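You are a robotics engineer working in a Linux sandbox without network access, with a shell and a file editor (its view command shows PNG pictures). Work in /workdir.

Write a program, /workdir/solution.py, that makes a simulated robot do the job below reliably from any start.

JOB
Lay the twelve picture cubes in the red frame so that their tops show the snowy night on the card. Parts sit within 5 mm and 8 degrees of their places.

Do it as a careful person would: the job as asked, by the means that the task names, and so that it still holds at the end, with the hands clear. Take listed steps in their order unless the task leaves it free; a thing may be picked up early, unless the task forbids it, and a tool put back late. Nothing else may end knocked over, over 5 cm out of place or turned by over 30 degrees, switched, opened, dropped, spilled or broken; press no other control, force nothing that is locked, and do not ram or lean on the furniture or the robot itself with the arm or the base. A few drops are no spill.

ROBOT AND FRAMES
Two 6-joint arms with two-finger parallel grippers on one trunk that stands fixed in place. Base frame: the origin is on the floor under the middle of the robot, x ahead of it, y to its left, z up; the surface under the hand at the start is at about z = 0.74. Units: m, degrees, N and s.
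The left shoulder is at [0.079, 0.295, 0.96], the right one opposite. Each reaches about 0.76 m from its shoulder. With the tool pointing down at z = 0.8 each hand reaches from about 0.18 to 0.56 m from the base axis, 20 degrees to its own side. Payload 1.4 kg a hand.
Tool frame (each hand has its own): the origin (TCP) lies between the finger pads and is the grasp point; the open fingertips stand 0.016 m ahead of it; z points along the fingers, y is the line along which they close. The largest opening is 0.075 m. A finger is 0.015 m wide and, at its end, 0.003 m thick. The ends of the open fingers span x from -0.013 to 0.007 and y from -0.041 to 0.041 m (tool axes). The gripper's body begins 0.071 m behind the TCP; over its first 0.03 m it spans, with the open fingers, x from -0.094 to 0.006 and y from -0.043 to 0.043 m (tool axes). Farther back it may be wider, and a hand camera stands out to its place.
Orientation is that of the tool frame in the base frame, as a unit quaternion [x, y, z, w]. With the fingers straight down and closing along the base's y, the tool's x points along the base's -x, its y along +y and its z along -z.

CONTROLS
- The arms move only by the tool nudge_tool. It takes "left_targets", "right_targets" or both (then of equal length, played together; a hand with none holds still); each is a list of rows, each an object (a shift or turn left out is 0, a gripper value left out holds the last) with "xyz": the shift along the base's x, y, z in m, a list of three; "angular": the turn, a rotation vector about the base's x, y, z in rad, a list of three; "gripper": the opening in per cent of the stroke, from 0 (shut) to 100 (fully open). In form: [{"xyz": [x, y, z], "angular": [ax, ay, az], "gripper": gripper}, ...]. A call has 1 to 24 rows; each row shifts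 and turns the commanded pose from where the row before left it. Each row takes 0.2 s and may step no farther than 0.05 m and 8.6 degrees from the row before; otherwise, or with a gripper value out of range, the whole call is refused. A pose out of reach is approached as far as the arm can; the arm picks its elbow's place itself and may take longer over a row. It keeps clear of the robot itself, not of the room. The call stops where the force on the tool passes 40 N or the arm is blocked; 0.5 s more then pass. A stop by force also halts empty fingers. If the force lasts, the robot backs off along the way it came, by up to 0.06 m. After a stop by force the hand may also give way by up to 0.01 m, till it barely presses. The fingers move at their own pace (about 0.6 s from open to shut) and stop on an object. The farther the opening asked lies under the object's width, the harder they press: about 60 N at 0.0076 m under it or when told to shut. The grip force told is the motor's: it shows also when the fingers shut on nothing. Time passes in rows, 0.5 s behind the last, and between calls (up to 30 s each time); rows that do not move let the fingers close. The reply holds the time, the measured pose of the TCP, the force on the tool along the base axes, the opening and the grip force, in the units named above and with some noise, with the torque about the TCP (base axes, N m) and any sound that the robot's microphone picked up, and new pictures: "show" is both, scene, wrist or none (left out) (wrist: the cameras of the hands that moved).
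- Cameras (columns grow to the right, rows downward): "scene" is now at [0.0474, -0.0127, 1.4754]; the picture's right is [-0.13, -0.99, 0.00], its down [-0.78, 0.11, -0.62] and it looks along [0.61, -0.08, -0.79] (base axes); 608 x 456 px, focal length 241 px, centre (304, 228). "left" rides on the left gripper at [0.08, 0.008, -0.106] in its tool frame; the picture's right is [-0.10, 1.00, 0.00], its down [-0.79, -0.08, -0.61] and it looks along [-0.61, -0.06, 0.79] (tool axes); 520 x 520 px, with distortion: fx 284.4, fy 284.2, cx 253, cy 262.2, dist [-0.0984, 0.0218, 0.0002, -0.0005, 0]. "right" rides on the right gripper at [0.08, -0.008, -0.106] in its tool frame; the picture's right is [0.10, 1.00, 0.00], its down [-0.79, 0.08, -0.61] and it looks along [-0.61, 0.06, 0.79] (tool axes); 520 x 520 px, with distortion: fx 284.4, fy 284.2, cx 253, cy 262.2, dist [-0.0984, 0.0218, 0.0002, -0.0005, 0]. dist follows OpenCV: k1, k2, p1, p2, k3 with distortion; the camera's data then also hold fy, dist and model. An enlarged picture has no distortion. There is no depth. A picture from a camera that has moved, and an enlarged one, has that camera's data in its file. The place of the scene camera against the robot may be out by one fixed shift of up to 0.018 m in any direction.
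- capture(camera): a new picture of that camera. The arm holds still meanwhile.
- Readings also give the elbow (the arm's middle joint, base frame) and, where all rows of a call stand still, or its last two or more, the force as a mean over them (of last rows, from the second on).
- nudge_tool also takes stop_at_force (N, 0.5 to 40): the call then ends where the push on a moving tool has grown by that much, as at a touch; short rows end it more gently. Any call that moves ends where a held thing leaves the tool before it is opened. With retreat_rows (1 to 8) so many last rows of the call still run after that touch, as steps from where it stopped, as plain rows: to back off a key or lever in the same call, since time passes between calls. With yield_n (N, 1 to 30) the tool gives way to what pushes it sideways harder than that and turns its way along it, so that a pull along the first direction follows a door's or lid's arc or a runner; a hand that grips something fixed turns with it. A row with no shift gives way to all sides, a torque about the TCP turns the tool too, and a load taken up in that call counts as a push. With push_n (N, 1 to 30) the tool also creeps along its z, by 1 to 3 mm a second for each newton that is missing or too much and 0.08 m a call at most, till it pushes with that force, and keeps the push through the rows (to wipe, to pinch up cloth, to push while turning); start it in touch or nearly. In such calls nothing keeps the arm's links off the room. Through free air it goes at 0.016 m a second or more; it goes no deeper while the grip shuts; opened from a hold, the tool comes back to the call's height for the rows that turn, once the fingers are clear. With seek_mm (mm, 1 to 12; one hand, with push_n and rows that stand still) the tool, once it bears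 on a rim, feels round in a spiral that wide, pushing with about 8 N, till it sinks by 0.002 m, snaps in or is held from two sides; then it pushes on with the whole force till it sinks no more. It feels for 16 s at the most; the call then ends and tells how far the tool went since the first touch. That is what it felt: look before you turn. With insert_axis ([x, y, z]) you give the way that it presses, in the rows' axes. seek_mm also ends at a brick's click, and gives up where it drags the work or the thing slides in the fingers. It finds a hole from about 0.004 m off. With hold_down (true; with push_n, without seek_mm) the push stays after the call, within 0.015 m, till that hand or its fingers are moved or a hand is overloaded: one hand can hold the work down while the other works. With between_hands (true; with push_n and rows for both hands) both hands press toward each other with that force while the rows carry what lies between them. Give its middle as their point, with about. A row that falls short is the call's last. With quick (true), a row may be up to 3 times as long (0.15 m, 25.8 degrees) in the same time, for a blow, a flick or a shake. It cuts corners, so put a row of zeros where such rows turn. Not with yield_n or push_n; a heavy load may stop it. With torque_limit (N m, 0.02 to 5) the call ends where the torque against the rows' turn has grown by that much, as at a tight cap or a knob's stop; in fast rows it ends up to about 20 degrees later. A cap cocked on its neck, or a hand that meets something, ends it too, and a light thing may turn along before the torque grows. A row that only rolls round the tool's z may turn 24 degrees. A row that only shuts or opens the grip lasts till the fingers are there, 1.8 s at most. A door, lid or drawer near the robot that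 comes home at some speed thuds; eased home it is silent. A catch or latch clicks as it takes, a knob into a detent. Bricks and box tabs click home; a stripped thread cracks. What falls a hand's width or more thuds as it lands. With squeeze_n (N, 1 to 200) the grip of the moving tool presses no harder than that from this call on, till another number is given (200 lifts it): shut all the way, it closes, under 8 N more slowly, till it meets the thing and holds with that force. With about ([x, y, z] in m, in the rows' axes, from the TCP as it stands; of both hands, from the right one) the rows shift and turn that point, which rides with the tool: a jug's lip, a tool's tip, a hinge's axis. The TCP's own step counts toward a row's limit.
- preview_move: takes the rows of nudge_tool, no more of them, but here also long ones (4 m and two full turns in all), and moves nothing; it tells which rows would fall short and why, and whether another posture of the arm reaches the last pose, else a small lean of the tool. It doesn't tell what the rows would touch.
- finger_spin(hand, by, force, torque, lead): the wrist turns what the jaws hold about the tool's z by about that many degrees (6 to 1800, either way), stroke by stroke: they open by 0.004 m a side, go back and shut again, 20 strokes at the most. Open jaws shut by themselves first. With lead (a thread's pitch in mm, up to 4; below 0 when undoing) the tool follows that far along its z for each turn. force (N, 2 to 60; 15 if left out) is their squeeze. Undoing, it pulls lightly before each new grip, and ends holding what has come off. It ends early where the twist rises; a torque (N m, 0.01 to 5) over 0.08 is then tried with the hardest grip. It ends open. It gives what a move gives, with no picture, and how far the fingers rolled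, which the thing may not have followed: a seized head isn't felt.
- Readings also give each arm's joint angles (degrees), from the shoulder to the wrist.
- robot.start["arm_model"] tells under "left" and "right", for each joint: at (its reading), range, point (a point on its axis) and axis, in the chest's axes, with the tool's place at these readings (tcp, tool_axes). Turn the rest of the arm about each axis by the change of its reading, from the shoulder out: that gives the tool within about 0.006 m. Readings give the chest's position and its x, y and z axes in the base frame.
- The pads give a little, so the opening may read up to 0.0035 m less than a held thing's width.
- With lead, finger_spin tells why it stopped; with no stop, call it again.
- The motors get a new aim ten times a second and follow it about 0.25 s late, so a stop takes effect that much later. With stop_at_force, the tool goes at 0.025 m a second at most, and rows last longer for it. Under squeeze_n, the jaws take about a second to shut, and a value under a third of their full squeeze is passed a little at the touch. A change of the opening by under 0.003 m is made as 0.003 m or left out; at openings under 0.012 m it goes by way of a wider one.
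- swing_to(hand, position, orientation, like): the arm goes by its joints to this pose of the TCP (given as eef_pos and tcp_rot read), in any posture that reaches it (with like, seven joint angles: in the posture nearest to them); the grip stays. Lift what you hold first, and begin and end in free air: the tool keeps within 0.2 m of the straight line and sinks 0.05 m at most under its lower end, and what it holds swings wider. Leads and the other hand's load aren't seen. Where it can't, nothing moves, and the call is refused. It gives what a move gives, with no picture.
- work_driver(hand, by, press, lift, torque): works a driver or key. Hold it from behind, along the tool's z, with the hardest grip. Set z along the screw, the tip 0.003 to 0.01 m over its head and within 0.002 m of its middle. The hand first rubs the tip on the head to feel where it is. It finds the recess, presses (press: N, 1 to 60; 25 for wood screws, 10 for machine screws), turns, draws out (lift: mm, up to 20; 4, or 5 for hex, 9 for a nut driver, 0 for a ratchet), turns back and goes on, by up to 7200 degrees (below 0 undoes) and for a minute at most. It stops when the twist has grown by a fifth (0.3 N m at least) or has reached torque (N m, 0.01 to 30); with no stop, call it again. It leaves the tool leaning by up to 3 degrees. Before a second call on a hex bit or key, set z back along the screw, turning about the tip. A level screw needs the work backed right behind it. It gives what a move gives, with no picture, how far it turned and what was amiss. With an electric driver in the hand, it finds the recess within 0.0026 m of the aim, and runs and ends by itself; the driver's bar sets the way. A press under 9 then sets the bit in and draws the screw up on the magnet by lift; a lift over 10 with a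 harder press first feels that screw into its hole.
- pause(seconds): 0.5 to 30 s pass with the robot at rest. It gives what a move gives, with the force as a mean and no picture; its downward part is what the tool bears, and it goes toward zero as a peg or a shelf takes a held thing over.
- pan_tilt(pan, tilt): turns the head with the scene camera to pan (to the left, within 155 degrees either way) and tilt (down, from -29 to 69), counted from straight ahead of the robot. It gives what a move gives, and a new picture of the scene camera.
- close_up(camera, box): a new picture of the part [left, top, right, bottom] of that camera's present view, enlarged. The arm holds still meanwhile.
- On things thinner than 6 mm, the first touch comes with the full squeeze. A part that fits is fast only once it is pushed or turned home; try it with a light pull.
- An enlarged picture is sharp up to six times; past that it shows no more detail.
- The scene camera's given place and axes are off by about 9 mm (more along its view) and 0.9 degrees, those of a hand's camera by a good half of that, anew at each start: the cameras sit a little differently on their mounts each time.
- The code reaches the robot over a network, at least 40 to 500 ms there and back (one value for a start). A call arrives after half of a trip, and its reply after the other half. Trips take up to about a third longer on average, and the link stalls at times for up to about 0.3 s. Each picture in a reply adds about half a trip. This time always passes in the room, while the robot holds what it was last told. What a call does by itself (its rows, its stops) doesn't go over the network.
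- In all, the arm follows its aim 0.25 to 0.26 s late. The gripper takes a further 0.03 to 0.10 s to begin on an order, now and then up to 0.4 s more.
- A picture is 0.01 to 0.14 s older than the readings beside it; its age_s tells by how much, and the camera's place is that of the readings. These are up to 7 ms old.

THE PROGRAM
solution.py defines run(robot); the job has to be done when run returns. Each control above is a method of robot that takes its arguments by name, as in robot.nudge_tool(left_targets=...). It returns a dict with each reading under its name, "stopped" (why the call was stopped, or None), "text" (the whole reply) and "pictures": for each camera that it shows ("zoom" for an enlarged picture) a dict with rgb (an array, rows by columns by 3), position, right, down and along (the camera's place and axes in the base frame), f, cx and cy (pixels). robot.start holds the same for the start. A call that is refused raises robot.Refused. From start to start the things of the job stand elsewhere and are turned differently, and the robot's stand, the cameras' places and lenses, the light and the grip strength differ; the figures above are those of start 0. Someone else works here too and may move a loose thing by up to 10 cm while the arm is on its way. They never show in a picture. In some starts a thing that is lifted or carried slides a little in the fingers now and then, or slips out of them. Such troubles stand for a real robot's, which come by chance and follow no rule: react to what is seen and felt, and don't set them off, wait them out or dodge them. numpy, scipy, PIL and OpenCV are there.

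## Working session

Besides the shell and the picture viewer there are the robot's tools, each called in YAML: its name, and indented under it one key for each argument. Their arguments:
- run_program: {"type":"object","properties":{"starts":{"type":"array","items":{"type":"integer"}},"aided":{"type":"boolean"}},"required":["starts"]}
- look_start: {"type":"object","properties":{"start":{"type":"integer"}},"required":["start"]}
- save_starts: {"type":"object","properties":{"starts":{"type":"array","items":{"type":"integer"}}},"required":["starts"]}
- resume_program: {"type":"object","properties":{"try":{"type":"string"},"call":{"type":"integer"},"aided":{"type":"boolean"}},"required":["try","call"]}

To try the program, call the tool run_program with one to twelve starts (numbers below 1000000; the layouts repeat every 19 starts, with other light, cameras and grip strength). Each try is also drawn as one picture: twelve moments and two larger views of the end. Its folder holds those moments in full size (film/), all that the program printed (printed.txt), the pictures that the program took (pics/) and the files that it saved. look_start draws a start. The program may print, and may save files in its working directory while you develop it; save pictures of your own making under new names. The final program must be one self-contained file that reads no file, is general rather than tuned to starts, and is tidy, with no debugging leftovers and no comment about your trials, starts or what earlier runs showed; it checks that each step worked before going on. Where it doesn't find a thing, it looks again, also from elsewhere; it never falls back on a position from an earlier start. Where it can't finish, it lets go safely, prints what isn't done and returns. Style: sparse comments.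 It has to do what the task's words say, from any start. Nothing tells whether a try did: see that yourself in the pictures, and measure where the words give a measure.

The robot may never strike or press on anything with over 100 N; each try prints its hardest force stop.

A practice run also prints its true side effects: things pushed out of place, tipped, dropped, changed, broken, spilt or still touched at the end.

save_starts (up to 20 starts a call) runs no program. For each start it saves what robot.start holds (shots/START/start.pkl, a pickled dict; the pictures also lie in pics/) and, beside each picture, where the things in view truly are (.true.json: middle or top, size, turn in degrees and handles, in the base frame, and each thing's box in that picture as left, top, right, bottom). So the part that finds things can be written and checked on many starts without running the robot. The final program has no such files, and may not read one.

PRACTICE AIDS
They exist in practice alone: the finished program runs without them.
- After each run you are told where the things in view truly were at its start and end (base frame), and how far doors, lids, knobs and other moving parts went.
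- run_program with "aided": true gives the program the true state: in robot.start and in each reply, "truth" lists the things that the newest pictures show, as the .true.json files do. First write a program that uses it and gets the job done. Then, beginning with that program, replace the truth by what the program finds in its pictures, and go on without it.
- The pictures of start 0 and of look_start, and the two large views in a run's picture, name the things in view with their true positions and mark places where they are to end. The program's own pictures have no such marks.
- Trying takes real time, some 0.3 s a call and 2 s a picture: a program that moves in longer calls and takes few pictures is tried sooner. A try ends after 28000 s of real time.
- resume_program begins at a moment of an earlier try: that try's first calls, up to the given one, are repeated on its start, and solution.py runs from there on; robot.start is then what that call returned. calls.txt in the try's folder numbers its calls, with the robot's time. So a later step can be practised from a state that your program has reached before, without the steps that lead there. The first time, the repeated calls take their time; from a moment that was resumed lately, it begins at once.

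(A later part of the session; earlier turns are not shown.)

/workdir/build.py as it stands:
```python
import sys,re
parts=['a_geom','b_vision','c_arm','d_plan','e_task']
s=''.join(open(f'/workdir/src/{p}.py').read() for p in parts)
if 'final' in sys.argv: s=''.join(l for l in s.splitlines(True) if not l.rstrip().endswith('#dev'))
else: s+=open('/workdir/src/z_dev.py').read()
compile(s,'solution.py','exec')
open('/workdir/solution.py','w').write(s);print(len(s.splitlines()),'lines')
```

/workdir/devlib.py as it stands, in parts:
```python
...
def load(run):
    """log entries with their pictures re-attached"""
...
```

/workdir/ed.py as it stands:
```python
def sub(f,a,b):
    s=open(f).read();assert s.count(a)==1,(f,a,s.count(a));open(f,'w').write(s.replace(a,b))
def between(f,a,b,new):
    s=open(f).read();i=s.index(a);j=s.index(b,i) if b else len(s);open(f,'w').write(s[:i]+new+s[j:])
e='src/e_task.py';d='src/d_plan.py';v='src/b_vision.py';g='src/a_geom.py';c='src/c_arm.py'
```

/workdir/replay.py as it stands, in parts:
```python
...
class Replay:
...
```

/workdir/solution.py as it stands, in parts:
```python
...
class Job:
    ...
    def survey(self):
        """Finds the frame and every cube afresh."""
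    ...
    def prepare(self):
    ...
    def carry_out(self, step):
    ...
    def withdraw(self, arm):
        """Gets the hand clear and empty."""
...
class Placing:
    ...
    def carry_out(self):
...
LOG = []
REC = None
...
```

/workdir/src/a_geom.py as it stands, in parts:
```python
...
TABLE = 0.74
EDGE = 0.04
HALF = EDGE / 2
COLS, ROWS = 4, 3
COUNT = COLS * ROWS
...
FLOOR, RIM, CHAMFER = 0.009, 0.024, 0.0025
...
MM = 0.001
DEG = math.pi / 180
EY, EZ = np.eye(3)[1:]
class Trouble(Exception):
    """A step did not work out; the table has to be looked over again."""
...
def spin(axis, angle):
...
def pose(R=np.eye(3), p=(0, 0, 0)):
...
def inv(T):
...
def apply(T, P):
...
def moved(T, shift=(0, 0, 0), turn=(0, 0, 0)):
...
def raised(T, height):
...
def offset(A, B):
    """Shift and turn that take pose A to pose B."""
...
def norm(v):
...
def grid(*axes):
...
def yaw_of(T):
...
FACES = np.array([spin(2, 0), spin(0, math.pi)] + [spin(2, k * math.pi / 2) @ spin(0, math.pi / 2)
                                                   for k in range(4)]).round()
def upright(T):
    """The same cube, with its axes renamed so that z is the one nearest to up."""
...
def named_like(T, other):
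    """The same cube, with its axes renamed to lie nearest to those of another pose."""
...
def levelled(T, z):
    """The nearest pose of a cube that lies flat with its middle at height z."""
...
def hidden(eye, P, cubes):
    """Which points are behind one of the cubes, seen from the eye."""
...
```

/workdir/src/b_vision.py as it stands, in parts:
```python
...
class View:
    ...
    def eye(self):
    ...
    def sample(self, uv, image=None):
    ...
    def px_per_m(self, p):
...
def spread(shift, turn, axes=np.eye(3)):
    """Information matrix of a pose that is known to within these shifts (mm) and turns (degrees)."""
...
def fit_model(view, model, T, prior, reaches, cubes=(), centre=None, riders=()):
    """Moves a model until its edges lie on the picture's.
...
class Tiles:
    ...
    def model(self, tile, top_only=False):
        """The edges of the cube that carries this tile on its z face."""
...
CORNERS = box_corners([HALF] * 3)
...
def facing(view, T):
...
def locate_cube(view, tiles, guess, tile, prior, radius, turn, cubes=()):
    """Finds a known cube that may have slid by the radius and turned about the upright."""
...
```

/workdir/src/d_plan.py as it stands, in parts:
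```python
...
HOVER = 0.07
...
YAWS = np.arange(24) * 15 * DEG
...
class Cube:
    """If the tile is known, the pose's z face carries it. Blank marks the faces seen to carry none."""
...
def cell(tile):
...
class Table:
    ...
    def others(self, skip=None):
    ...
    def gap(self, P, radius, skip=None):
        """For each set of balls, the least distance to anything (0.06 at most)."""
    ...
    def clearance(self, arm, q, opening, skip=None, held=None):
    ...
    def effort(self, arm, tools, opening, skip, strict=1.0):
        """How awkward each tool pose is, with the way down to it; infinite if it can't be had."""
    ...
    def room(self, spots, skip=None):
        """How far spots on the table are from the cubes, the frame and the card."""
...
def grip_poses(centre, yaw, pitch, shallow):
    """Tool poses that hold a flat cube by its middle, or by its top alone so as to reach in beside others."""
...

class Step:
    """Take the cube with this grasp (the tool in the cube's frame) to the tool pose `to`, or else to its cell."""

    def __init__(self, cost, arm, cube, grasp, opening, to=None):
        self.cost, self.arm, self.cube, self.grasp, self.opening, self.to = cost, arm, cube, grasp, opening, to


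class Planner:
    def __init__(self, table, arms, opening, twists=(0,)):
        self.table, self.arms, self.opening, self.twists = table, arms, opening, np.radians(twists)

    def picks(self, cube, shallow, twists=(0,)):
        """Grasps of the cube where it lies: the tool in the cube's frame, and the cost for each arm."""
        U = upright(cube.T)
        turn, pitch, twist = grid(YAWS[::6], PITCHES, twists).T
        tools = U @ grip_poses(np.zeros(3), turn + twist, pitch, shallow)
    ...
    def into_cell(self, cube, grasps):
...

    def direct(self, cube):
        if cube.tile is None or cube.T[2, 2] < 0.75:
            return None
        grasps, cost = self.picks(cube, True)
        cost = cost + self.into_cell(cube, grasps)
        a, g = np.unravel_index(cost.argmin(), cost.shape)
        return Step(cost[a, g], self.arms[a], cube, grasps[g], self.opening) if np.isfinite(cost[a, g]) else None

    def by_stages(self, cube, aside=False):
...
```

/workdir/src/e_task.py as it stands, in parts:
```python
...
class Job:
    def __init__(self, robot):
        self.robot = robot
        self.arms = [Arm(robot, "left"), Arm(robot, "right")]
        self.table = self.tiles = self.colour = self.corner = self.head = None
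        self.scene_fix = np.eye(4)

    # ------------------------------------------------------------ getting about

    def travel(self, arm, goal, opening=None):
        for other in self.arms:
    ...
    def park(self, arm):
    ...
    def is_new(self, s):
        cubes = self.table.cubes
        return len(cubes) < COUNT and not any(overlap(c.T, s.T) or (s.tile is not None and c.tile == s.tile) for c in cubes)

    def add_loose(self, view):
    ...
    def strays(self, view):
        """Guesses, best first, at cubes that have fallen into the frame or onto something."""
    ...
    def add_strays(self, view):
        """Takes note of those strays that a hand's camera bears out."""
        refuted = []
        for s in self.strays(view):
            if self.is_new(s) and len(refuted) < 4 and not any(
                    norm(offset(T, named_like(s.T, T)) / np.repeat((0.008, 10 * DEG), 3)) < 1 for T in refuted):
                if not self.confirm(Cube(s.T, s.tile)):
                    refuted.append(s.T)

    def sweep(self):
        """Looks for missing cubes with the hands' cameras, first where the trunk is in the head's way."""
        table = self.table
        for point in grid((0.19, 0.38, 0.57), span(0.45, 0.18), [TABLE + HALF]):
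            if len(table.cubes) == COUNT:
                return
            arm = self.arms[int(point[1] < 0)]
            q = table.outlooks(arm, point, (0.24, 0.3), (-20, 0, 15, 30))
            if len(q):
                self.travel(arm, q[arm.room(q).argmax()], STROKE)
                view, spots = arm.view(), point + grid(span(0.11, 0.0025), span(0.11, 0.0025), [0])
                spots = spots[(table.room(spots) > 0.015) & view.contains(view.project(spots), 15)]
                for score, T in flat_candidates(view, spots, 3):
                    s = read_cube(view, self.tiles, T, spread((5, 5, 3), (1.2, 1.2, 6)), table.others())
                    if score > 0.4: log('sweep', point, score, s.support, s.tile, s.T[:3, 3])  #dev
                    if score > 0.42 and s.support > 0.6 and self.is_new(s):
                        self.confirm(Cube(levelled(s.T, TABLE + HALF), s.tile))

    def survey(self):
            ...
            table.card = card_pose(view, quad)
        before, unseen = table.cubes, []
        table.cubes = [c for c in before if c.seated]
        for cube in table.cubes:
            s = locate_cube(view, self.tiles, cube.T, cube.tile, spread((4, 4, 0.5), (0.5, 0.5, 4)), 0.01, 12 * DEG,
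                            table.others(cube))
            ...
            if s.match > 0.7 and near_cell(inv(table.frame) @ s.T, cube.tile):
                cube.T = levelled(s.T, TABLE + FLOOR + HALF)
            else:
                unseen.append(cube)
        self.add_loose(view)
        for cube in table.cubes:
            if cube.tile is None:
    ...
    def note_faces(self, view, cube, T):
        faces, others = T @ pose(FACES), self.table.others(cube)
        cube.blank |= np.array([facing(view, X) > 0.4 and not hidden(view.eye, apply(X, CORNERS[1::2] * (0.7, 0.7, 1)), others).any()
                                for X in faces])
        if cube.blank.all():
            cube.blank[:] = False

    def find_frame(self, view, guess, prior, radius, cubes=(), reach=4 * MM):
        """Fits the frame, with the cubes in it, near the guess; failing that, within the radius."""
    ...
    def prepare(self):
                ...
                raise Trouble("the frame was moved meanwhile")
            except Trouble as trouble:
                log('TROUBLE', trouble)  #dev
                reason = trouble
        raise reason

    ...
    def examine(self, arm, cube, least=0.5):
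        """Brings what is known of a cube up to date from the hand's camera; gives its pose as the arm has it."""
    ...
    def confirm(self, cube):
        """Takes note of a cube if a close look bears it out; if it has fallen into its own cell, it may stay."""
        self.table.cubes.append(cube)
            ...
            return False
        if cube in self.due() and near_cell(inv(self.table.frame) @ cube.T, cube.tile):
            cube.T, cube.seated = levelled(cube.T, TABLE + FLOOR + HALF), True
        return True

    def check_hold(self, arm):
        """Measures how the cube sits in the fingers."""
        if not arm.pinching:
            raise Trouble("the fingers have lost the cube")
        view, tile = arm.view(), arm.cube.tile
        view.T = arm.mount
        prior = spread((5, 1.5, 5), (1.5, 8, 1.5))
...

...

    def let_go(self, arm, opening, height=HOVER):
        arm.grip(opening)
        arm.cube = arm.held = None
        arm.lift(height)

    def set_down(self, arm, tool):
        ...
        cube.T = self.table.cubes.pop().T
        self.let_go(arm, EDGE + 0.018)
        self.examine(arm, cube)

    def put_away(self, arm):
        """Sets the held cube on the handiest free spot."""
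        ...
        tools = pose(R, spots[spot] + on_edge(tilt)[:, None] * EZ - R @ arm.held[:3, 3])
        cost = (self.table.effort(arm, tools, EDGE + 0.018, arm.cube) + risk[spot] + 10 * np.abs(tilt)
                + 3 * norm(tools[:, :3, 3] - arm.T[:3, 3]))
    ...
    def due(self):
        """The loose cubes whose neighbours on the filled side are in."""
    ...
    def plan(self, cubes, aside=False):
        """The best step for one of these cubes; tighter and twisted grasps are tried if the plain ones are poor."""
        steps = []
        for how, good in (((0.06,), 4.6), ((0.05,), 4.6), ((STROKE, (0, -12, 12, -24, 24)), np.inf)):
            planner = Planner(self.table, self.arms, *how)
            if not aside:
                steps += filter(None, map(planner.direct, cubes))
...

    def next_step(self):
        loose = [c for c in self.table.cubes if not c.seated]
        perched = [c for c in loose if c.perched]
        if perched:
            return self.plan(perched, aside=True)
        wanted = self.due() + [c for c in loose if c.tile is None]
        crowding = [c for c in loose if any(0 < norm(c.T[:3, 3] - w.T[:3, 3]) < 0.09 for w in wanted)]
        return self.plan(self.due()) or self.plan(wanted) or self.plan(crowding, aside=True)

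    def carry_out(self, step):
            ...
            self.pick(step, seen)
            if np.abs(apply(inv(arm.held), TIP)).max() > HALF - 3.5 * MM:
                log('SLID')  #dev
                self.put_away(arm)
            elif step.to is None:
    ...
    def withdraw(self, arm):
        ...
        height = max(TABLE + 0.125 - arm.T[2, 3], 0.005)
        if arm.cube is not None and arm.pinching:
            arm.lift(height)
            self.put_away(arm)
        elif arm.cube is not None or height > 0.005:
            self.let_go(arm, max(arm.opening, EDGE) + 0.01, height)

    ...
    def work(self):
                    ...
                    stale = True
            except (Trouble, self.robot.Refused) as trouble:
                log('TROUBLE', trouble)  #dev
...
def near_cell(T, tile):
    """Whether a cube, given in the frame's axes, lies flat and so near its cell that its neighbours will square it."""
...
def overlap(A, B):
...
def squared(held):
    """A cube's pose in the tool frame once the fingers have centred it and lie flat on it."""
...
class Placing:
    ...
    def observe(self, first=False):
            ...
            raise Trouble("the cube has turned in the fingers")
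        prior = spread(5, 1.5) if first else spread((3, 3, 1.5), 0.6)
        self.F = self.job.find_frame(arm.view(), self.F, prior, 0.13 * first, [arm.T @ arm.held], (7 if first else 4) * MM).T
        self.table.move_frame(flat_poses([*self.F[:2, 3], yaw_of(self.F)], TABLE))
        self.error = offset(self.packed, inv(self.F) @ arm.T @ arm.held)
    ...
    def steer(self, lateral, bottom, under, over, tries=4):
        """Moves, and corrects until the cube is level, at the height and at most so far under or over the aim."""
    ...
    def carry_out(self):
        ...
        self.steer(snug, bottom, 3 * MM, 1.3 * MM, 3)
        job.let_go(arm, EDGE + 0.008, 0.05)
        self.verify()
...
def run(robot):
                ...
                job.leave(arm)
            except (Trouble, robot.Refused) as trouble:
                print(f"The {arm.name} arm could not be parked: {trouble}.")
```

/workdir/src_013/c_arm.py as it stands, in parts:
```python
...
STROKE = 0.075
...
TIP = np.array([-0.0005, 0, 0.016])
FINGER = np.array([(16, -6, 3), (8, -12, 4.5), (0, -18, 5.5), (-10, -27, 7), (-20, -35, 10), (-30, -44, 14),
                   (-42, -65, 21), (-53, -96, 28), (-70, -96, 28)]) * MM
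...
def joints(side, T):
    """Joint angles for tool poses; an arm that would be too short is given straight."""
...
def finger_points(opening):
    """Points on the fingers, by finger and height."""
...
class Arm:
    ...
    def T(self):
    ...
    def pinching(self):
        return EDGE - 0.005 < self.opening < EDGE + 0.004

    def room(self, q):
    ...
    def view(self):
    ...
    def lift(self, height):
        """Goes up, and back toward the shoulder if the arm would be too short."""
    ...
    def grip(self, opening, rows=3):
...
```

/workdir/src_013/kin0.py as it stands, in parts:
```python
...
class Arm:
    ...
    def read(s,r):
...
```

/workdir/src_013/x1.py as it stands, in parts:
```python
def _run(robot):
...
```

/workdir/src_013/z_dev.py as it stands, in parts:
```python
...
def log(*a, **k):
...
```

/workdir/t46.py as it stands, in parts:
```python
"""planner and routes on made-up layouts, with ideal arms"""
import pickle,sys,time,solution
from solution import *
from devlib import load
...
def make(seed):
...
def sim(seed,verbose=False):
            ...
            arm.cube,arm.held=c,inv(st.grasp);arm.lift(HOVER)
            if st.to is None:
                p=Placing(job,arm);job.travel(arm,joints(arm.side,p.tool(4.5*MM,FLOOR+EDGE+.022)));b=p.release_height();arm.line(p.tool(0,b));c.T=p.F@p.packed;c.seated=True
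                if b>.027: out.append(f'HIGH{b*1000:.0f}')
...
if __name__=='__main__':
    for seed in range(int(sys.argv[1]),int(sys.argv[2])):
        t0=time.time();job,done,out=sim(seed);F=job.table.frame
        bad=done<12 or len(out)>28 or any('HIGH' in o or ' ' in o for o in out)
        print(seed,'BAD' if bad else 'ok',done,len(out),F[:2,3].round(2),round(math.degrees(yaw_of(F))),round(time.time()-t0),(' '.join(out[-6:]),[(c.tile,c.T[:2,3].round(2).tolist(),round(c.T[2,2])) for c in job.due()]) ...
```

run_program:
  starts: [12,17]
  aided: true

```text
start 12: the program ran to its end; ended at 275 s after 154 calls; force stops 0; side effects: none; picture: runs/016_start12/film.png
truly, at the start (base frame, m): red cube frame middle [0.489, 0.065, 0.752], turned -172.0 degrees; picture cube middle [0.601, 0.198, 0.76], turned -66.0 degrees; picture cube middle [0.35, -0.223, 0.76], turned -61.0 degrees; picture cube middle [0.513, 0.395, 0.76], turned -164.0 degrees; picture cube middle [0.651, 0.306, 0.76], turned 123.0 degrees; picture cube middle [0.567, -0.142, 0.76], turned -98.0 degrees; picture cube middle [0.512, 0.237, 0.76], turned -47.0 degrees; picture cube middle [0.705, -0.323, 0.76], turned 130.0 degrees; picture cube middle [0.527, -0.245, 0.76], turned -61.0 degrees; picture cube middle [0.421, 0.331, 0.76], turned -64.0 degrees; picture cube middle [0.339, 0.179, 0.76], turned 152.0 degrees; picture cube middle [0.324, 0.012, 0.76], turned 52.0 degrees; picture cube middle [0.513, -0.346, 0.76], turned -70.0 degrees
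truly, at the end (base frame, m): red cube frame middle [0.489, 0.065, 0.752], turned -172.0 degrees; picture cube middle [0.561, 0.297, 0.76], turned -40.0 degrees; picture cube middle [0.35, -0.223, 0.76], turned -61.0 degrees; picture cube middle [0.513, 0.395, 0.76], turned -164.0 degrees; picture cube middle [0.651, 0.306, 0.76], turned 123.0 degrees; picture cube middle [0.567, -0.143, 0.76], turned -98.0 degrees; picture cube middle [0.512, 0.239, 0.76], turned -47.0 degrees; picture cube middle [0.705, -0.324, 0.76], turned 130.0 degrees; picture cube middle [0.527, -0.245, 0.76], turned -62.0 degrees; picture cube middle [0.421, 0.331, 0.76], turned -64.0 degrees; picture cube middle [0.339, 0.179, 0.76], turned 152.0 degrees; picture cube middle [0.324, 0.012, 0.76], turned 52.0 degrees; picture cube middle [0.496, -0.338, 0.76], turned -106.0 degrees
 opening 0.0544
36 depth [-0.004 -0.003  0.015] 47 the fingers did not close on the cube []
44 depth [-0.004 -0.004  0.015] 68 ok []
24 depth [-0.002  0.005  0.015] 70 ok [(np.float64(1.0), 0.0388, [-4.0, -1.0, 6.0, -0.0, -0.0, -0.0])]
 opening 0.054
36 depth [-0.003  0.004  0.015] 82 the fingers did not close on the cube []
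 opening 0.055
44 depth [-0.004  0.015 -0.004] 104 the fingers did not close on the cube []
30 depth [-0.003  0.004  0.015] 125 ok [(np.float64(1.0), 0.0388, [-6.0, -0.0, 11.0, 0.0, 4.0, -0.0])]
 opening 0.0548
40 depth [0.003 0.004 0.015] 135 the fingers did not close on the cube []
All twelve cubes lie in the frame and show the card.
troubles: [] cpu 19

start 17: the program ran to its end; ended at 303 s after 178 calls; force stops 0; side effects: none; picture: runs/016_start17/film.png
truly, at the start (base frame, m): red cube frame middle [0.542, -0.118, 0.752], turned 94.0 degrees; picture cube middle [0.469, 0.1, 0.76], turned 120.0 degrees; picture cube middle [0.421, -0.407, 0.76], turned -76.0 degrees; picture cube middle [0.546, 0.076, 0.76], turned -150.0 degrees; picture cube middle [0.639, 0.157, 0.76], turned 111.0 degrees; picture cube middle [0.408, -0.145, 0.76], turned 86.0 degrees; picture cube middle [0.399, -0.062, 0.76], turned 95.0 degrees; picture cube middle [0.652, -0.443, 0.76], turned 80.0 degrees; picture cube middle [0.5, -0.29, 0.76], turned -58.0 degrees; picture cube middle [0.502, 0.198, 0.76], turned -63.0 degrees; picture cube middle [0.636, 0.338, 0.76], turned -86.0 degrees; picture cube middle [0.752, -0.28, 0.76], turned -122.0 degrees; picture cube middle [0.288, -0.18, 0.76], turned -40.0 degrees
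truly, at the end (base frame, m): red cube frame middle [0.542, -0.118, 0.752], turned 94.0 degrees; picture cube middle [0.469, 0.1, 0.76], turned 120.0 degrees; picture cube middle [0.421, -0.407, 0.76], turned -76.0 degrees; picture cube middle [0.546, 0.076, 0.76], turned -150.0 degrees; picture cube middle [0.399, 0.039, 0.76], turned 164.0 degrees; picture cube middle [0.408, -0.145, 0.76], turned 86.0 degrees; picture cube middle [0.399, -0.062, 0.76], turned 95.0 degrees; picture cube middle [0.651, -0.442, 0.76], turned 80.0 degrees; picture cube middle [0.501, -0.289, 0.76], turned -58.0 degrees; picture cube middle [0.559, 0.141, 0.76], turned 1.0 degrees; picture cube middle [0.636, 0.338, 0.76], turned -86.0 degrees; picture cube middle [0.752, -0.281, 0.76], turned -122.0 degrees; picture cube middle [0.288, -0.18, 0.76], turned -40.0 degrees
 opening 0.0544
36 depth [-0.004  0.003  0.015] 47 the fingers did not close on the cube []
 opening 0.0551
44 depth [ 0.004 -0.004  0.015] 70 the fingers did not close on the cube []
24 depth [-0.005 -0.002  0.015] 93 ok [(np.float64(0.95), 0.0389, [-6.0, -0.0, 8.0, 0.0, -0.0, -1.0])]
 opening 0.054
36 depth [0.003 0.004 0.015] 105 the fingers did not close on the cube []
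 opening 0.0551
44 depth [-0.004 -0.004  0.015] 125 the fingers did not close on the cube []
30 depth [ 0.003  0.015 -0.004] 146 ok [(np.float64(0.92), 0.0389, [-7.0, 0.0, 9.0, 0.0, -0.0, 1.0])]
 opening 0.0548
40 depth [ 0.003  0.015 -0.004] 158 the fingers did not close on the cube []
All twelve cubes lie in the frame and show the card.
troubles: [] cpu 20
```

```bash
cd /workdir && python3 - <<'E'
from ed import *
sub(c,'''        return EDGE - 0.005 < self.opening < EDGE + 0.004
''','''        return self.held is not None and -0.005 < self.opening - EDGE * np.abs(self.held[1, :3]).sum() < 0.004

    @property
    def on_corners(self):
        return self.opening > EDGE + 0.01
''')
sub(e,'''        if not arm.pinching:
            raise Trouble("the fingers did not close on the cube")
        arm.cube, arm.held = cube, squared(inv(arm.T) @ seen)
''','''        arm.cube, arm.held = cube, inv(arm.T) @ seen
        if not arm.on_corners:
            arm.held = squared(arm.held)
        if not arm.pinching:
            raise Trouble("the fingers did not close on the cube")
''')
sub(e,'''        self.let_go(arm, EDGE + 0.018)
        self.examine(arm, cube)''','''        self.let_go(arm, 0.019)
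        self.examine(arm, cube)''')
sub(e,'''    def let_go(self, arm, opening, height=HOVER):
        arm.grip(opening)
''','''    def let_go(self, arm, by, height=HOVER):
        arm.grip(max(arm.opening, EDGE - MM) + by)
''')
sub(e,'''self.table.effort(arm, tools, EDGE + 0.018, arm.cube)''','''self.table.effort(arm, tools, arm.opening + 0.019, arm.cube)''')
sub(e,'''        if arm.cube is not None and arm.pinching:
            arm.lift(height)''','''        if arm.pinching:
            arm.lift(height)''')
sub(e,'''self.let_go(arm, max(arm.opening, EDGE) + 0.01, height)''','''self.let_go(arm, 0.011, height)''')
sub(e,'''            if arm.cube is not None and arm.pinching:
                tools''','''            if arm.pinching:
                tools''')
sub(e,'''            self.let_go(arm, EDGE + 0.018)
        self.park(arm)''','''            self.let_go(arm, 0.019)
        self.park(arm)''')
sub(e,'''job.let_go(arm, EDGE + 0.008, 0.05)''','''job.let_go(arm, 0.009, 0.05)''')
sub(e,'''            if np.abs(apply(inv(arm.held), TIP)).max() > HALF - 3.5 * MM:
                log('SLID')  #dev
''','''            slid = np.abs(apply(inv(arm.held), TIP)).max() > HALF - 3.5 * MM
            if slid or step.fetch or arm.on_corners:
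                log('SLID')  #dev
''')
sub(e,'''        for how, good in (((0.06,), 4.6), ((0.05,), 4.6), ((STROKE, (0, -12, 12, -24, 24)), np.inf)):
            planner = Planner(self.table, self.arms, *how)
''','''        for opening, twists, good in ((0.06, [0], 4.6), (0.05, [0], 4.6), (0.06, [-12, 12], 4.6),
                                      (0.068, [-24, 24], np.inf)):
            planner = Planner(self.table, self.arms, opening, twists)
''')
sub(e,'''        if perched:
            return self.plan(perched, aside=True)
''','''        if perched:
            return self.plan(perched, aside=True) or self.fetch(perched)
''')
sub(e,'''        return self.plan(self.due()) or self.plan(wanted) or self.plan(crowding, aside=True)
''','''        return self.plan(self.due()) or self.plan(wanted) or self.plan(crowding, aside=True) or self.fetch(wanted)
''')
sub(e,'''    def next_step(self):''','''    def fetch(self, cubes):
        """A last resort for cubes whose faces the fingers can't get at: a grasp across two corners."""
        planner = Planner(self.table, self.arms, 0.07, [-37, 45, 37])
        return min(filter(None, map(planner.anyhow, cubes)), key=lambda s: s.cost, default=None)

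    def next_step(self):''')
between(d,'''class Step:''','''class Planner''','''class Step:
    """Take the cube with this grasp (the tool in the cube's frame) to the tool pose `to`, or else to its cell.

    A cube that is only fetched goes to any free spot.
    """

    def __init__(self, cost, arm, cube, grasp, opening, to=None, fetch=False):
        self.cost, self.arm, self.cube, self.grasp, self.opening = cost, arm, cube, grasp, opening
        self.to, self.fetch = to, fetch


''')
sub(d,'''def __init__(self, table, arms, opening, twists=(0,)):''','''def __init__(self, table, arms, opening, twists):''')
sub(d,'''    def direct(self, cube):
''','''    def cheapest(self, cube, grasps, cost, **how):
        a, g = np.unravel_index(cost.argmin(), cost.shape)
        if np.isfinite(cost[a, g]):
            return Step(cost[a, g], self.arms[a], cube, grasps[g], self.opening, **how)
        return None

    def anyhow(self, cube):
        return self.cheapest(cube, *self.picks(cube, True, self.twists), fetch=True)

    def direct(self, cube):
''')
sub(d,'''        cost = cost + self.into_cell(cube, grasps)
        a, g = np.unravel_index(cost.argmin(), cost.shape)
        return Step(cost[a, g], self.arms[a], cube, grasps[g], self.opening) if np.isfinite(cost[a, g]) else None
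''','''        return self.cheapest(cube, grasps, cost + self.into_cell(cube, grasps))
''')
E
python3 build.py; python3 - <<'E'
s=open('/workdir/t46.py').read()
s=s.replace("""            if st.to is None:
                p=Placing""","""            if st.fetch:
                out[-1]+='F';arm.opening=.055;got=[];job.set_down=lambda a,tool:got.append(tool);job.put_away(arm);st.to=got[0]
            if st.to is None:
                p=Placing""").replace("'HIGH' in o or","'HIGH' in o or 'F' in o or")
s=s.replace("for seed in range(int(sys.argv[1]),int(sys.argv[2])):","for seed in eval(sys.argv[1]):")
open('/workdir/t46.py','w').write(s)
E
export OMP_NUM_THREADS=1 OPENBLAS_NUM_THREADS=1; python3 t46.py "[26,27]" & python3 t46.py "[30,110]"; wait
```

```text
1933 lines
30 BAD 11 18 [ 0.46 -0.03] 132 28 ('11l0.0 7r0.1 1l>4.7 1l>2.6 1r0.0 2r0.0', [(3, [0.74, -0.34], -1)])
26 ok 12 20 [ 0.49 -0.04] 17 31 
27 ok 12 20 [ 0.39 -0.  ] 104 15 
110 ok 12 19 [0.44 0.01] 135 20 
```

```bash
cd /workdir && cat > t49.py <<'E'
from t46 import *
seed=int(sys.argv[1]);t,r=make(seed);job=Job(f);job.table=t
c=[c for c in t.cubes if c.tile==int(sys.argv[2])][0];U=upright(c.T);arm=job.arms[1]
print(apply(inv(t.card),c.T[:3,3]),t.card[:3,3],math.degrees(yaw_of(t.card)))
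for op in (.06,.064,.07):
  for tw in (-45,-37,-30,-24):
    turn,pitch=grid(YAWS[::6],np.radians([50,55,60])).T
    tools=U@grip_poses(np.zeros(3),turn+tw*DEG,pitch,True);q=joints(arm.side,tools)
    r0=np.minimum(arm.room(q),arm.room(joints(arm.side,raised(tools,HOVER))));g=t.clearance(arm,q,op,c)
    print(op,tw,[(round(pitch[i]/DEG),round(float(r0[i]/DEG),1),round(float(g[i]*1000),1)) for i in np.flatnonzero(r0>0)])
E
python3 t49.py 30 3
```

```text
[ 0.204 -0.057 -0.072] [ 0.709 -0.141  0.846] -90.26852603511605
0.06 -45 [(50, 0.7, -9.4), (55, 10.8, -5.5), (60, 16.1, -4.1)]
0.06 -37 [(55, 6.5, 3.6), (60, 13.0, 5.1)]
0.06 -30 [(60, 8.3, 5.1)]
0.06 -24 []
0.064 -45 [(50, 0.7, -9.0), (55, 10.8, -5.5), (60, 16.1, -4.1)]
0.064 -37 [(55, 6.5, 1.7), (60, 13.0, 4.7)]
0.064 -30 [(60, 8.3, 5.1)]
0.064 -24 []
0.07 -45 [(50, 0.7, -8.4), (55, 10.8, -5.5), (60, 16.1, -4.1)]
0.07 -37 [(55, 6.5, -1.1), (60, 13.0, 2.9)]
0.07 -30 [(60, 8.3, 5.1)]
0.07 -24 []
```

```bash
cd /workdir && python3 - <<'E'
from ed import *
sub(e,'''0.07, [-37, 45, 37])''','''0.066, [-37, -30, 30, 37, 45])''')
E
cat > src/x_twist.py <<'E'

def work(self):
    global PITCHES
    self.prepare()
    PITCHES = np.radians([55, 60])
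    cubes = sorted(self.table.cubes, key=lambda c: -c.T[0, 3])
    twists = [37, 45, 30, 37, 45]
    for tile in [c.tile for c in cubes if c.tile is not None]:
        if not twists: break
        cube = [c for c in self.table.cubes if c.tile == tile]
        if not cube: continue
        step = Planner(self.table, self.arms, 0.066, (twists[0], -twists[0])).anyhow(cube[0])
        if step is None: continue
        tw = twists.pop(0); n = len(REC.log); p = cube[0].T[:2, 3].round(3)
        try:
            self.carry_out(step); r = 'ok'
        except Trouble as t:
            r = str(t)[:40]; print(' opening', step.arm.opening)
            for arm in self.arms: self.withdraw(arm)
            self.survey()
        h = [a for m, a, k in LOG if m >= n and a[0] == 'hold']
        print(tw, p, cube[0].T[:2, 3].round(3), n, r, [(round(float(a[2]), 2), a[4], (a[6] / np.r_[[MM] * 3, [DEG] * 3]).round().tolist()) for a in h])
    raise Trouble('test over')
Job.work = work
E
python3 build.py; cp solution.py sol_mc.py; sed -i 's/^import pickle,sys,time,solution$/import pickle,sys,time,sol_mc as solution/; s/^from solution import \*/from sol_mc import */' t46.py; cat src/x_twist.py >> solution.py
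export OMP_NUM_THREADS=1 OPENBLAS_NUM_THREADS=1; (nohup python3 t46.py "[30]+list(range(200,420))" > v/mc0.txt 2>&1 &) 
```

```text
1933 lines
```

run_program:
  starts: [12,17]
  aided: true

```text
start 12: the program ran to its end; ended at 219 s after 96 calls; force stops 0; side effects: none; picture: runs/017_start12/film.png
truly, at the start (base frame, m): red cube frame middle [0.489, 0.065, 0.752], turned -172.0 degrees; picture cube middle [0.601, 0.198, 0.76], turned -66.0 degrees; picture cube middle [0.35, -0.223, 0.76], turned -61.0 degrees; picture cube middle [0.513, 0.395, 0.76], turned -164.0 degrees; picture cube middle [0.651, 0.306, 0.76], turned 123.0 degrees; picture cube middle [0.567, -0.142, 0.76], turned -98.0 degrees; picture cube middle [0.512, 0.237, 0.76], turned -47.0 degrees; picture cube middle [0.705, -0.323, 0.76], turned 130.0 degrees; picture cube middle [0.527, -0.245, 0.76], turned -61.0 degrees; picture cube middle [0.421, 0.331, 0.76], turned -64.0 degrees; picture cube middle [0.339, 0.179, 0.76], turned 152.0 degrees; picture cube middle [0.324, 0.012, 0.76], turned 52.0 degrees; picture cube middle [0.513, -0.346, 0.76], turned -70.0 degrees
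truly, at the end (base frame, m): red cube frame middle [0.489, 0.065, 0.752], turned -172.0 degrees; picture cube middle [0.559, 0.297, 0.76], turned -38.0 degrees; picture cube middle [0.35, -0.223, 0.76], turned -61.0 degrees; picture cube middle [0.513, 0.395, 0.76], turned -164.0 degrees; picture cube middle [0.651, 0.306, 0.76], turned 123.0 degrees; picture cube middle [0.539, -0.141, 0.76], turned -84.0 degrees; picture cube middle [0.512, 0.237, 0.76], turned -47.0 degrees; picture cube middle [0.461, -0.177, 0.76], turned -137.0 degrees; picture cube middle [0.536, -0.258, 0.76], turned -120.0 degrees; picture cube middle [0.421, 0.331, 0.76], turned -64.0 degrees; picture cube middle [0.339, 0.179, 0.76], turned 152.0 degrees; picture cube middle [0.324, 0.012, 0.76], turned 52.0 degrees; picture cube middle [0.513, -0.346, 0.76], turned -70.0 degrees
37 [ 0.714 -0.304] [ 0.47  -0.162] 47 ok [(1.0, 0.0544, [-0.0, -0.0, -0.0, -0.0, 0.0, -0.0]), (0.99, 0.0544, [0.0, 0.0, -0.0, -0.0, 1.0, -0.0])]
45 [0.645 0.325] [0.642 0.331] 59 ok []
30 [0.597 0.215] [0.549 0.32 ] 63 ok [(1.0, 0.0388, [-9.0, -1.0, 12.0, 0.0, -1.0, -1.0]), (0.98, 0.0388, [0.0, -0.0, 0.0, 0.0, -0.0, -0.0])]
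37 [ 0.572 -0.126] [ 0.547 -0.12 ] 73 ok [(0.97, 0.0546, [0.0, 0.0, -0.0, -0.0, 0.0, 0.0]), (0.99, 0.0546, [0.0, 0.0, -0.0, 0.0, -0.0, -0.0])]
45 [ 0.535 -0.23 ] [ 0.55  -0.239] 85 ok [(0.96, 0.055, [-0.0, 1.0, 0.0, 0.0, -0.0, 0.0]), (0.95, 0.055, [-0.0, 0.0, 1.0, 0.0, 1.0, 0.0])]
Not finished: test over. Not in place: row 1 column 1, row 1 column 2, row 1 column 3, row 1 column 4, row 2 column 1, row 2 column 2, row 2 column 3, row 2 column 4, row 3 column 1, row 3 column 2, row 3 column 3, row 3 column 4.
troubles: [] cpu 7

start 17: the program ran to its end; ended at 256 s after 112 calls; force stops 0; side effects: none; picture: runs/017_start17/film.png
truly, at the start (base frame, m): red cube frame middle [0.542, -0.118, 0.752], turned 94.0 degrees; picture cube middle [0.469, 0.1, 0.76], turned 120.0 degrees; picture cube middle [0.421, -0.407, 0.76], turned -76.0 degrees; picture cube middle [0.546, 0.076, 0.76], turned -150.0 degrees; picture cube middle [0.639, 0.157, 0.76], turned 111.0 degrees; picture cube middle [0.408, -0.145, 0.76], turned 86.0 degrees; picture cube middle [0.399, -0.062, 0.76], turned 95.0 degrees; picture cube middle [0.652, -0.443, 0.76], turned 80.0 degrees; picture cube middle [0.5, -0.29, 0.76], turned -58.0 degrees; picture cube middle [0.502, 0.198, 0.76], turned -63.0 degrees; picture cube middle [0.636, 0.338, 0.76], turned -86.0 degrees; picture cube middle [0.752, -0.28, 0.76], turned -122.0 degrees; picture cube middle [0.288, -0.18, 0.76], turned -40.0 degrees
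truly, at the end (base frame, m): red cube frame middle [0.542, -0.118, 0.752], turned 94.0 degrees; picture cube middle [0.469, 0.1, 0.76], turned 120.0 degrees; picture cube middle [0.421, -0.407, 0.76], turned -76.0 degrees; picture cube middle [0.555, 0.082, 0.76], turned 165.0 degrees; picture cube middle [0.557, 0.278, 0.76], turned -128.0 degrees; picture cube middle [0.408, -0.145, 0.76], turned 86.0 degrees; picture cube middle [0.399, -0.062, 0.76], turned 95.0 degrees; picture cube middle [0.395, -0.32, 0.76], turned 110.0 degrees; picture cube middle [0.5, -0.29, 0.76], turned -58.0 degrees; picture cube middle [0.502, 0.198, 0.76], turned -63.0 degrees; picture cube middle [0.515, 0.358, 0.76], turned 3.0 degrees; picture cube middle [0.556, -0.356, 0.76], turned -166.0 degrees; picture cube middle [0.288, -0.18, 0.76], turned -40.0 degrees
37 [ 0.747 -0.282] [ 0.551 -0.36 ] 47 ok [(0.94, 0.0544, [-0.0, 1.0, 1.0, -0.0, 1.0, -0.0]), (0.94, 0.0544, [-0.0, 0.0, -0.0, -0.0, 0.0, -0.0])]
45 [ 0.646 -0.445] [ 0.389 -0.322] 58 ok [(0.96, 0.0551, [-0.0, 1.0, -0.0, -1.0, 0.0, -0.0]), (0.92, 0.0551, [0.0, 0.0, 0.0, -0.0, 0.0, -0.0])]
30 [0.636 0.158] [0.55  0.281] 69 ok [(0.92, 0.0389, [-7.0, -0.0, 9.0, -0.0, 0.0, -0.0]), (0.98, 0.0389, [-0.0, -0.0, 1.0, -0.0, -0.0, -0.0])]
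37 [0.634 0.34 ] [0.507 0.361] 83 ok [(0.98, 0.0544, [-0.0, -1.0, -1.0, 0.0, -0.0, -0.0]), (1.0, 0.0544, [0.0, 0.0, -0.0, 0.0, 1.0, 0.0])]
45 [0.542 0.078] [0.553 0.085] 95 ok [(0.99, 0.0551, [1.0, -1.0, -1.0, -0.0, -0.0, -0.0]), (1.0, 0.0551, [-0.0, -0.0, 0.0, 0.0, -0.0, 0.0])]
Not finished: test over. Not in place: row 1 column 1, row 1 column 2, row 1 column 3, row 1 column 4, row 2 column 1, row 2 column 2, row 2 column 3, row 2 column 4, row 3 column 1, row 3 column 2, row 3 column 3, row 3 column 4.
troubles: [] cpu 8
```

```bash
cd /workdir && python3 - <<'E'
from ed import *
sub(e,'''0.066, [-37, -30, 30, 37, 45])''','''0.066, [-37, 37, 45])''')
between(e,'''        """Takes note of those strays that a hand's camera bears out."""''','''    def sweep(self)''','''        """Takes note of those strays that a hand's camera bears out; one that is in its own cell may stay."""
        refuted, alike = [], np.repeat((0.008, 10 * DEG), 3)
        for s in self.strays(view):
            tried = any(norm(offset(T, named_like(s.T, T)) / alike) < 1 for T in refuted)
            if self.is_new(s) and len(refuted) < 4 and not tried and not self.confirm(Cube(s.T, s.tile)):
                refuted.append(s.T)
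        for _ in range(COLS + ROWS):
            for cube in self.due():
                if near_cell(inv(self.table.frame) @ cube.T, cube.tile):
                    cube.seat(cube.T)

''')
sub(e,'''        """Takes note of a cube if a close look bears it out; if it has fallen into its own cell, it may stay."""''','''        """Takes note of a cube if a close look bears it out."""''')
sub(e,'''        if cube in self.due() and near_cell(inv(self.table.frame) @ cube.T, cube.tile):
            cube.T, cube.seated = levelled(cube.T, TABLE + FLOOR + HALF), True
''','')
sub(e,'''        cube.T, cube.seated = levelled(cube.T, TABLE + FLOOR + HALF), True
''','''        cube.seat(cube.T)
''')
sub(e,'''                cube.T = levelled(s.T, TABLE + FLOOR + HALF)
''','''                cube.seat(s.T)
''')
sub(d,'''    @property
    def perched(self):''','''    def seat(self, T):
        self.T, self.seated = levelled(T, TABLE + FLOOR + HALF), True

    @property
    def perched(self):''')
sub(e,'''        self.scene_fix = np.eye(4)

''','''        self.scene_fix = np.eye(4)
        # A picture that can't be made sense of shows as an error in the numerics.
        self.snags = Trouble, robot.Refused, ValueError, cv2.error

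''')
sub(e,'''            except Trouble as trouble:
                log('TROUBLE', trouble)  #dev
                reason''','''            except self.snags as trouble:
                log('TROUBLE', trouble)  #dev
                reason''')
sub(e,'''except (Trouble, self.robot.Refused) as trouble:''','''except self.snags as trouble:''')
sub(e,'''except (Trouble, robot.Refused) as trouble:''','''except job.snags as trouble:''')
sub(e,'''            self.withdraw(arm)
        except Trouble:''','''            self.withdraw(arm)
        except self.snags:''')
E
python3 build.py final; awk 'length>120 {print FILENAME":"FNR": "$0}' src/[a-e]_*.py | grep -v '#dev$'; python3 - <<'E'
import pickle,glob,numpy as np
m=[];p=[]
for r in sorted(glob.glob('/workdir/runs/01[135]*')):
    try: D=[(n,a) for n,a,k in pickle.load(open(r+'/dev.pkl','rb')) if not k]
    except Exception: continue
    m+=[(a[2],r[14:],n) for n,a in D if a[0]=='  in'];p+=[(a[2],r[14:],n) for n,a in D if a[0]=='PLACED']
print(len(m),[(float(a),b,c) for a,b,c in sorted(m)[:12]]);print(len(p),[(float(a),b,c) for a,b,c in sorted(p)[:8]])
E
cat v/mc0.txt | wc -l;  grep -hv " ok " v/mc0.txt | cut -c1-260
```

```text
1880 lines
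src/b_vision.py:291:             rise = (blue[:, 4:] - blue[:, :-4]) * (view.sample(base[:, None] + (steps[2:-2] - 2)[:, None] * out, gold) > 0.1)
src/c_arm.py:81:         self.read_pose = pose(Rotation.from_quat(reply[self.name + "_tcp_rot"]).as_matrix(), reply[self.name + "_eef_pos"])
src/c_arm.py:112:         parts = [finger[k:k + 2].reshape(-1, 3) for finger in finger_points(self.opening) for k in range(len(FINGER) - 1)]
src/c_arm.py:156:         path = joints(self.side, np.array([moved(start, d[:3] * t, d[3:] * t) for t in np.arange(1, count + 1) / count]))
src/d_plan.py:96:         return self.gap(np.concatenate([apply(frames[-1], balls[:, :3]), limb], 1), np.r_[balls[:, 3], [0.05] * 4], skip)
src/e_task.py:82:         return len(cubes) < COUNT and not any(overlap(c.T, s.T) or (s.tile is not None and c.tile == s.tile) for c in cubes)
src/e_task.py:195:         cube.blank |= np.array([facing(view, X) > 0.4 and not hidden(view.eye, apply(X, CORNERS[1::2] * (0.7, 0.7, 1)), others).any()
src/e_task.py:203:         riders = [(inv(self.table.frame) @ c.T, self.tiles.model(c.tile, top_only=True), spread(1, 1.5)) for c in seated]
src/e_task.py:208:             other = fit_model(view, frame_edges, start, spread(12, 3), (1.6 * px, px, 0.55 * px, 2.5, 2), cubes, riders=riders)
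src/e_task.py:317:             to_arm = self.find_frame(view, self.table.frame, spread(5, 1.5), 0, [cube.T], 7 * MM).T @ inv(self.table.frame)
src/e_task.py:377:             poses = pose(spin(1, slides[:, 2]) @ arm.held[:3, :3], arm.held[:3, 3] + slides[:, :2] @ (down, np.cross(EY, down)))
src/e_task.py:614:         self.F = self.job.find_frame(arm.view(), self.F, prior, 0.13 * first, [arm.T @ arm.held], (7 if first else 4) * MM).T
src/e_task.py:668:                 self.steer(lateral, RIM + 0.004, np.where(self.last, 4, 2) * MM, np.where(self.last, 1.6 * MM + push, 4 * MM))
src/e_task.py:697:         s = locate_cube(view, job.tiles, self.F @ self.packed, cube.tile, spread((4, 4, 2), (2, 2, 4)), 0.012, 16 * DEG, others)
467 [(0.029999999329447746, '013_start2', 250), (0.3700000047683716, '013_start2', 250), (0.8500000238418579, '013_start2', 250), (0.9300000071525574, '011_start107', 320), (0.9300000071525574, '011_start107', 387), (0.9300000071525574, '013_start17', 267), (0.9300000071525574, '013_start17', 305), (0.9300000071525574, '013_start17', 519), (0.9300000071525574, '015_start207', 309), (0.9300000071525574, '015_start207', 375), (0.9399999976158142, '011_start14', 379), (0.9399999976158142, '013_start102', 616)]
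313 [(0.6700000166893005, '011_start14', 299), (0.6700000166893005, '013_start14', 368), (0.7799999713897705, '011_start99', 148), (0.800000011920929, '013_start99', 149), (0.8199999928474426, '015_start201', 349), (0.8199999928474426, '015_start202', 75), (0.8700000047683716, '013_start1', 157), (0.8799999952316284, '011_start14', 347)]
11
30 BAD 12 22 [ 0.46 -0.03] 132 35 ('1r0.0 2r0.0 3r5.3F 3r>5.7 3r>2.9 3r0.0', [])
```

```bash
cd /workdir && python3 - <<'E'
from ed import *
sub(v,'''            rise = (blue[:, 4:] - blue[:, :-4]) * (view.sample(base[:, None] + (steps[2:-2] - 2)[:, None] * out, gold) > 0.1)
''','''            golden = view.sample(base[:, None] + (steps[2:-2] - 2)[:, None] * out, gold) > 0.1
            rise = (blue[:, 4:] - blue[:, :-4]) * golden
''')
sub(c,'''        self.read_pose = pose(Rotation.from_quat(reply[self.name + "_tcp_rot"]).as_matrix(), reply[self.name + "_eef_pos"])
''','''        R = Rotation.from_quat(reply[self.name + "_tcp_rot"]).as_matrix()
        self.read_pose = pose(R, reply[self.name + "_eef_pos"])
''')
sub(c,'''        parts = [finger[k:k + 2].reshape(-1, 3) for finger in finger_points(self.opening) for k in range(len(FINGER) - 1)]
''','''        parts = [np.vstack(pair) for finger in finger_points(self.opening) for pair in zip(finger, finger[1:])]
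''')
sub(c,'''        path = joints(self.side, np.array([moved(start, d[:3] * t, d[3:] * t) for t in np.arange(1, count + 1) / count]))
''','''        poses = [moved(start, d[:3] * t, d[3:] * t) for t in np.arange(1, count + 1) / count]
        path = joints(self.side, np.array(poses))
''')
sub(d,'''        return self.gap(np.concatenate([apply(frames[-1], balls[:, :3]), limb], 1), np.r_[balls[:, 3], [0.05] * 4], skip)
''','''        middles = np.concatenate([apply(frames[-1], balls[:, :3]), limb], 1)
        return self.gap(middles, np.r_[balls[:, 3], [0.05] * 4], skip)
''')
sub(e,'''        cubes = self.table.cubes
        return len(cubes) < COUNT and not any(overlap(c.T, s.T) or (s.tile is not None and c.tile == s.tile) for c in cubes)
''','''        known = any(overlap(c.T, s.T) or (s.tile is not None and c.tile == s.tile) for c in self.table.cubes)
        return len(self.table.cubes) < COUNT and not known
''')
between(e,'''        faces, others = T @ pose(FACES), self.table.others(cube)
''','''        if cube.blank.all():''','''        for k, X in enumerate(T @ pose(FACES)):
            covered = hidden(view.eye, apply(X, CORNERS[1::2] * (0.7, 0.7, 1)), self.table.others(cube)).any()
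            cube.blank[k] |= facing(view, X) > 0.4 and not covered
''')
sub(e,'''        riders = [(inv(self.table.frame) @ c.T, self.tiles.model(c.tile, top_only=True), spread(1, 1.5)) for c in seated]
        px = max(reach * view.px_per_m(guess[:3, 3]), 4)
        fit = fit_model(view, frame_edges, guess, prior, (px, 0.55 * px, 2.5, 2), cubes, riders=riders)
''','''        riders = [(inv(self.table.frame) @ c.T, self.tiles.model(c.tile, top_only=True), spread(1, 1.5))
                  for c in seated]
        px = max(reach * view.px_per_m(guess[:3, 3]), 4)
        reaches = px, 0.55 * px, 2.5, 2
        fit = fit_model(view, frame_edges, guess, prior, reaches, cubes, riders=riders)
''')
sub(e,'''spread(12, 3), (1.6 * px, px, 0.55 * px, 2.5, 2), cubes''','''spread(12, 3), (1.6 * px, *reaches), cubes''')
sub(e,'''            to_arm = self.find_frame(view, self.table.frame, spread(5, 1.5), 0, [cube.T], 7 * MM).T @ inv(self.table.frame)
''','''            fit = self.find_frame(view, self.table.frame, spread(5, 1.5), 0, [cube.T], 7 * MM)
            to_arm = fit.T @ inv(self.table.frame)
''')
sub(e,'''            poses = pose(spin(1, slides[:, 2]) @ arm.held[:3, :3], arm.held[:3, 3] + slides[:, :2] @ (down, np.cross(EY, down)))
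''','''            poses = pose(spin(1, slides[:, 2]) @ arm.held[:3, :3],
                         arm.held[:3, 3] + slides[:, :2] @ (down, np.cross(EY, down)))
''')
sub(e,'''        prior = spread(5, 1.5) if first else spread((3, 3, 1.5), 0.6)
        self.F = self.job.find_frame(arm.view(), self.F, prior, 0.13 * first, [arm.T @ arm.held], (7 if first else 4) * MM).T
''','''        prior, radius, reach = (spread(5, 1.5), 0.13, 7 * MM) if first else (spread((3, 3, 1.5), 0.6), 0, 4 * MM)
        self.F = self.job.find_frame(arm.view(), self.F, prior, radius, [arm.T @ arm.held], reach).T
''')
sub(e,'''                self.steer(lateral, RIM + 0.004, np.where(self.last, 4, 2) * MM, np.where(self.last, 1.6 * MM + push, 4 * MM))
''','''                under, over = np.where(self.last, 4 * MM, 2 * MM), np.where(self.last, 1.6 * MM + push, 4 * MM)
                self.steer(lateral, RIM + 0.004, under, over)
''')
sub(e,'''        s = locate_cube(view, job.tiles, self.F @ self.packed, cube.tile, spread((4, 4, 2), (2, 2, 4)), 0.012, 16 * DEG, others)
''','''        prior = spread((4, 4, 2), (2, 2, 4))
        s = locate_cube(view, job.tiles, self.F @ self.packed, cube.tile, prior, 0.012, 16 * DEG, others)
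''')
E
python3 build.py; awk 'length>120 {print FILENAME":"FNR": "$0}' src/[a-e]_*.py | grep -v '#dev$'; cat > t50.py <<'E'
import sys,solution
from replay import *
solution.log=lambda *a,**k:None
r=Replay(sys.argv[1])
try: solution._run(r)
except End: print('end at',r.k)
print(r.k,len(r.L))
E
OMP_NUM_THREADS=1 python3 t50.py 015_start206
```

```text
1949 lines
All twelve cubes lie in the frame and show the card.
305 306
```

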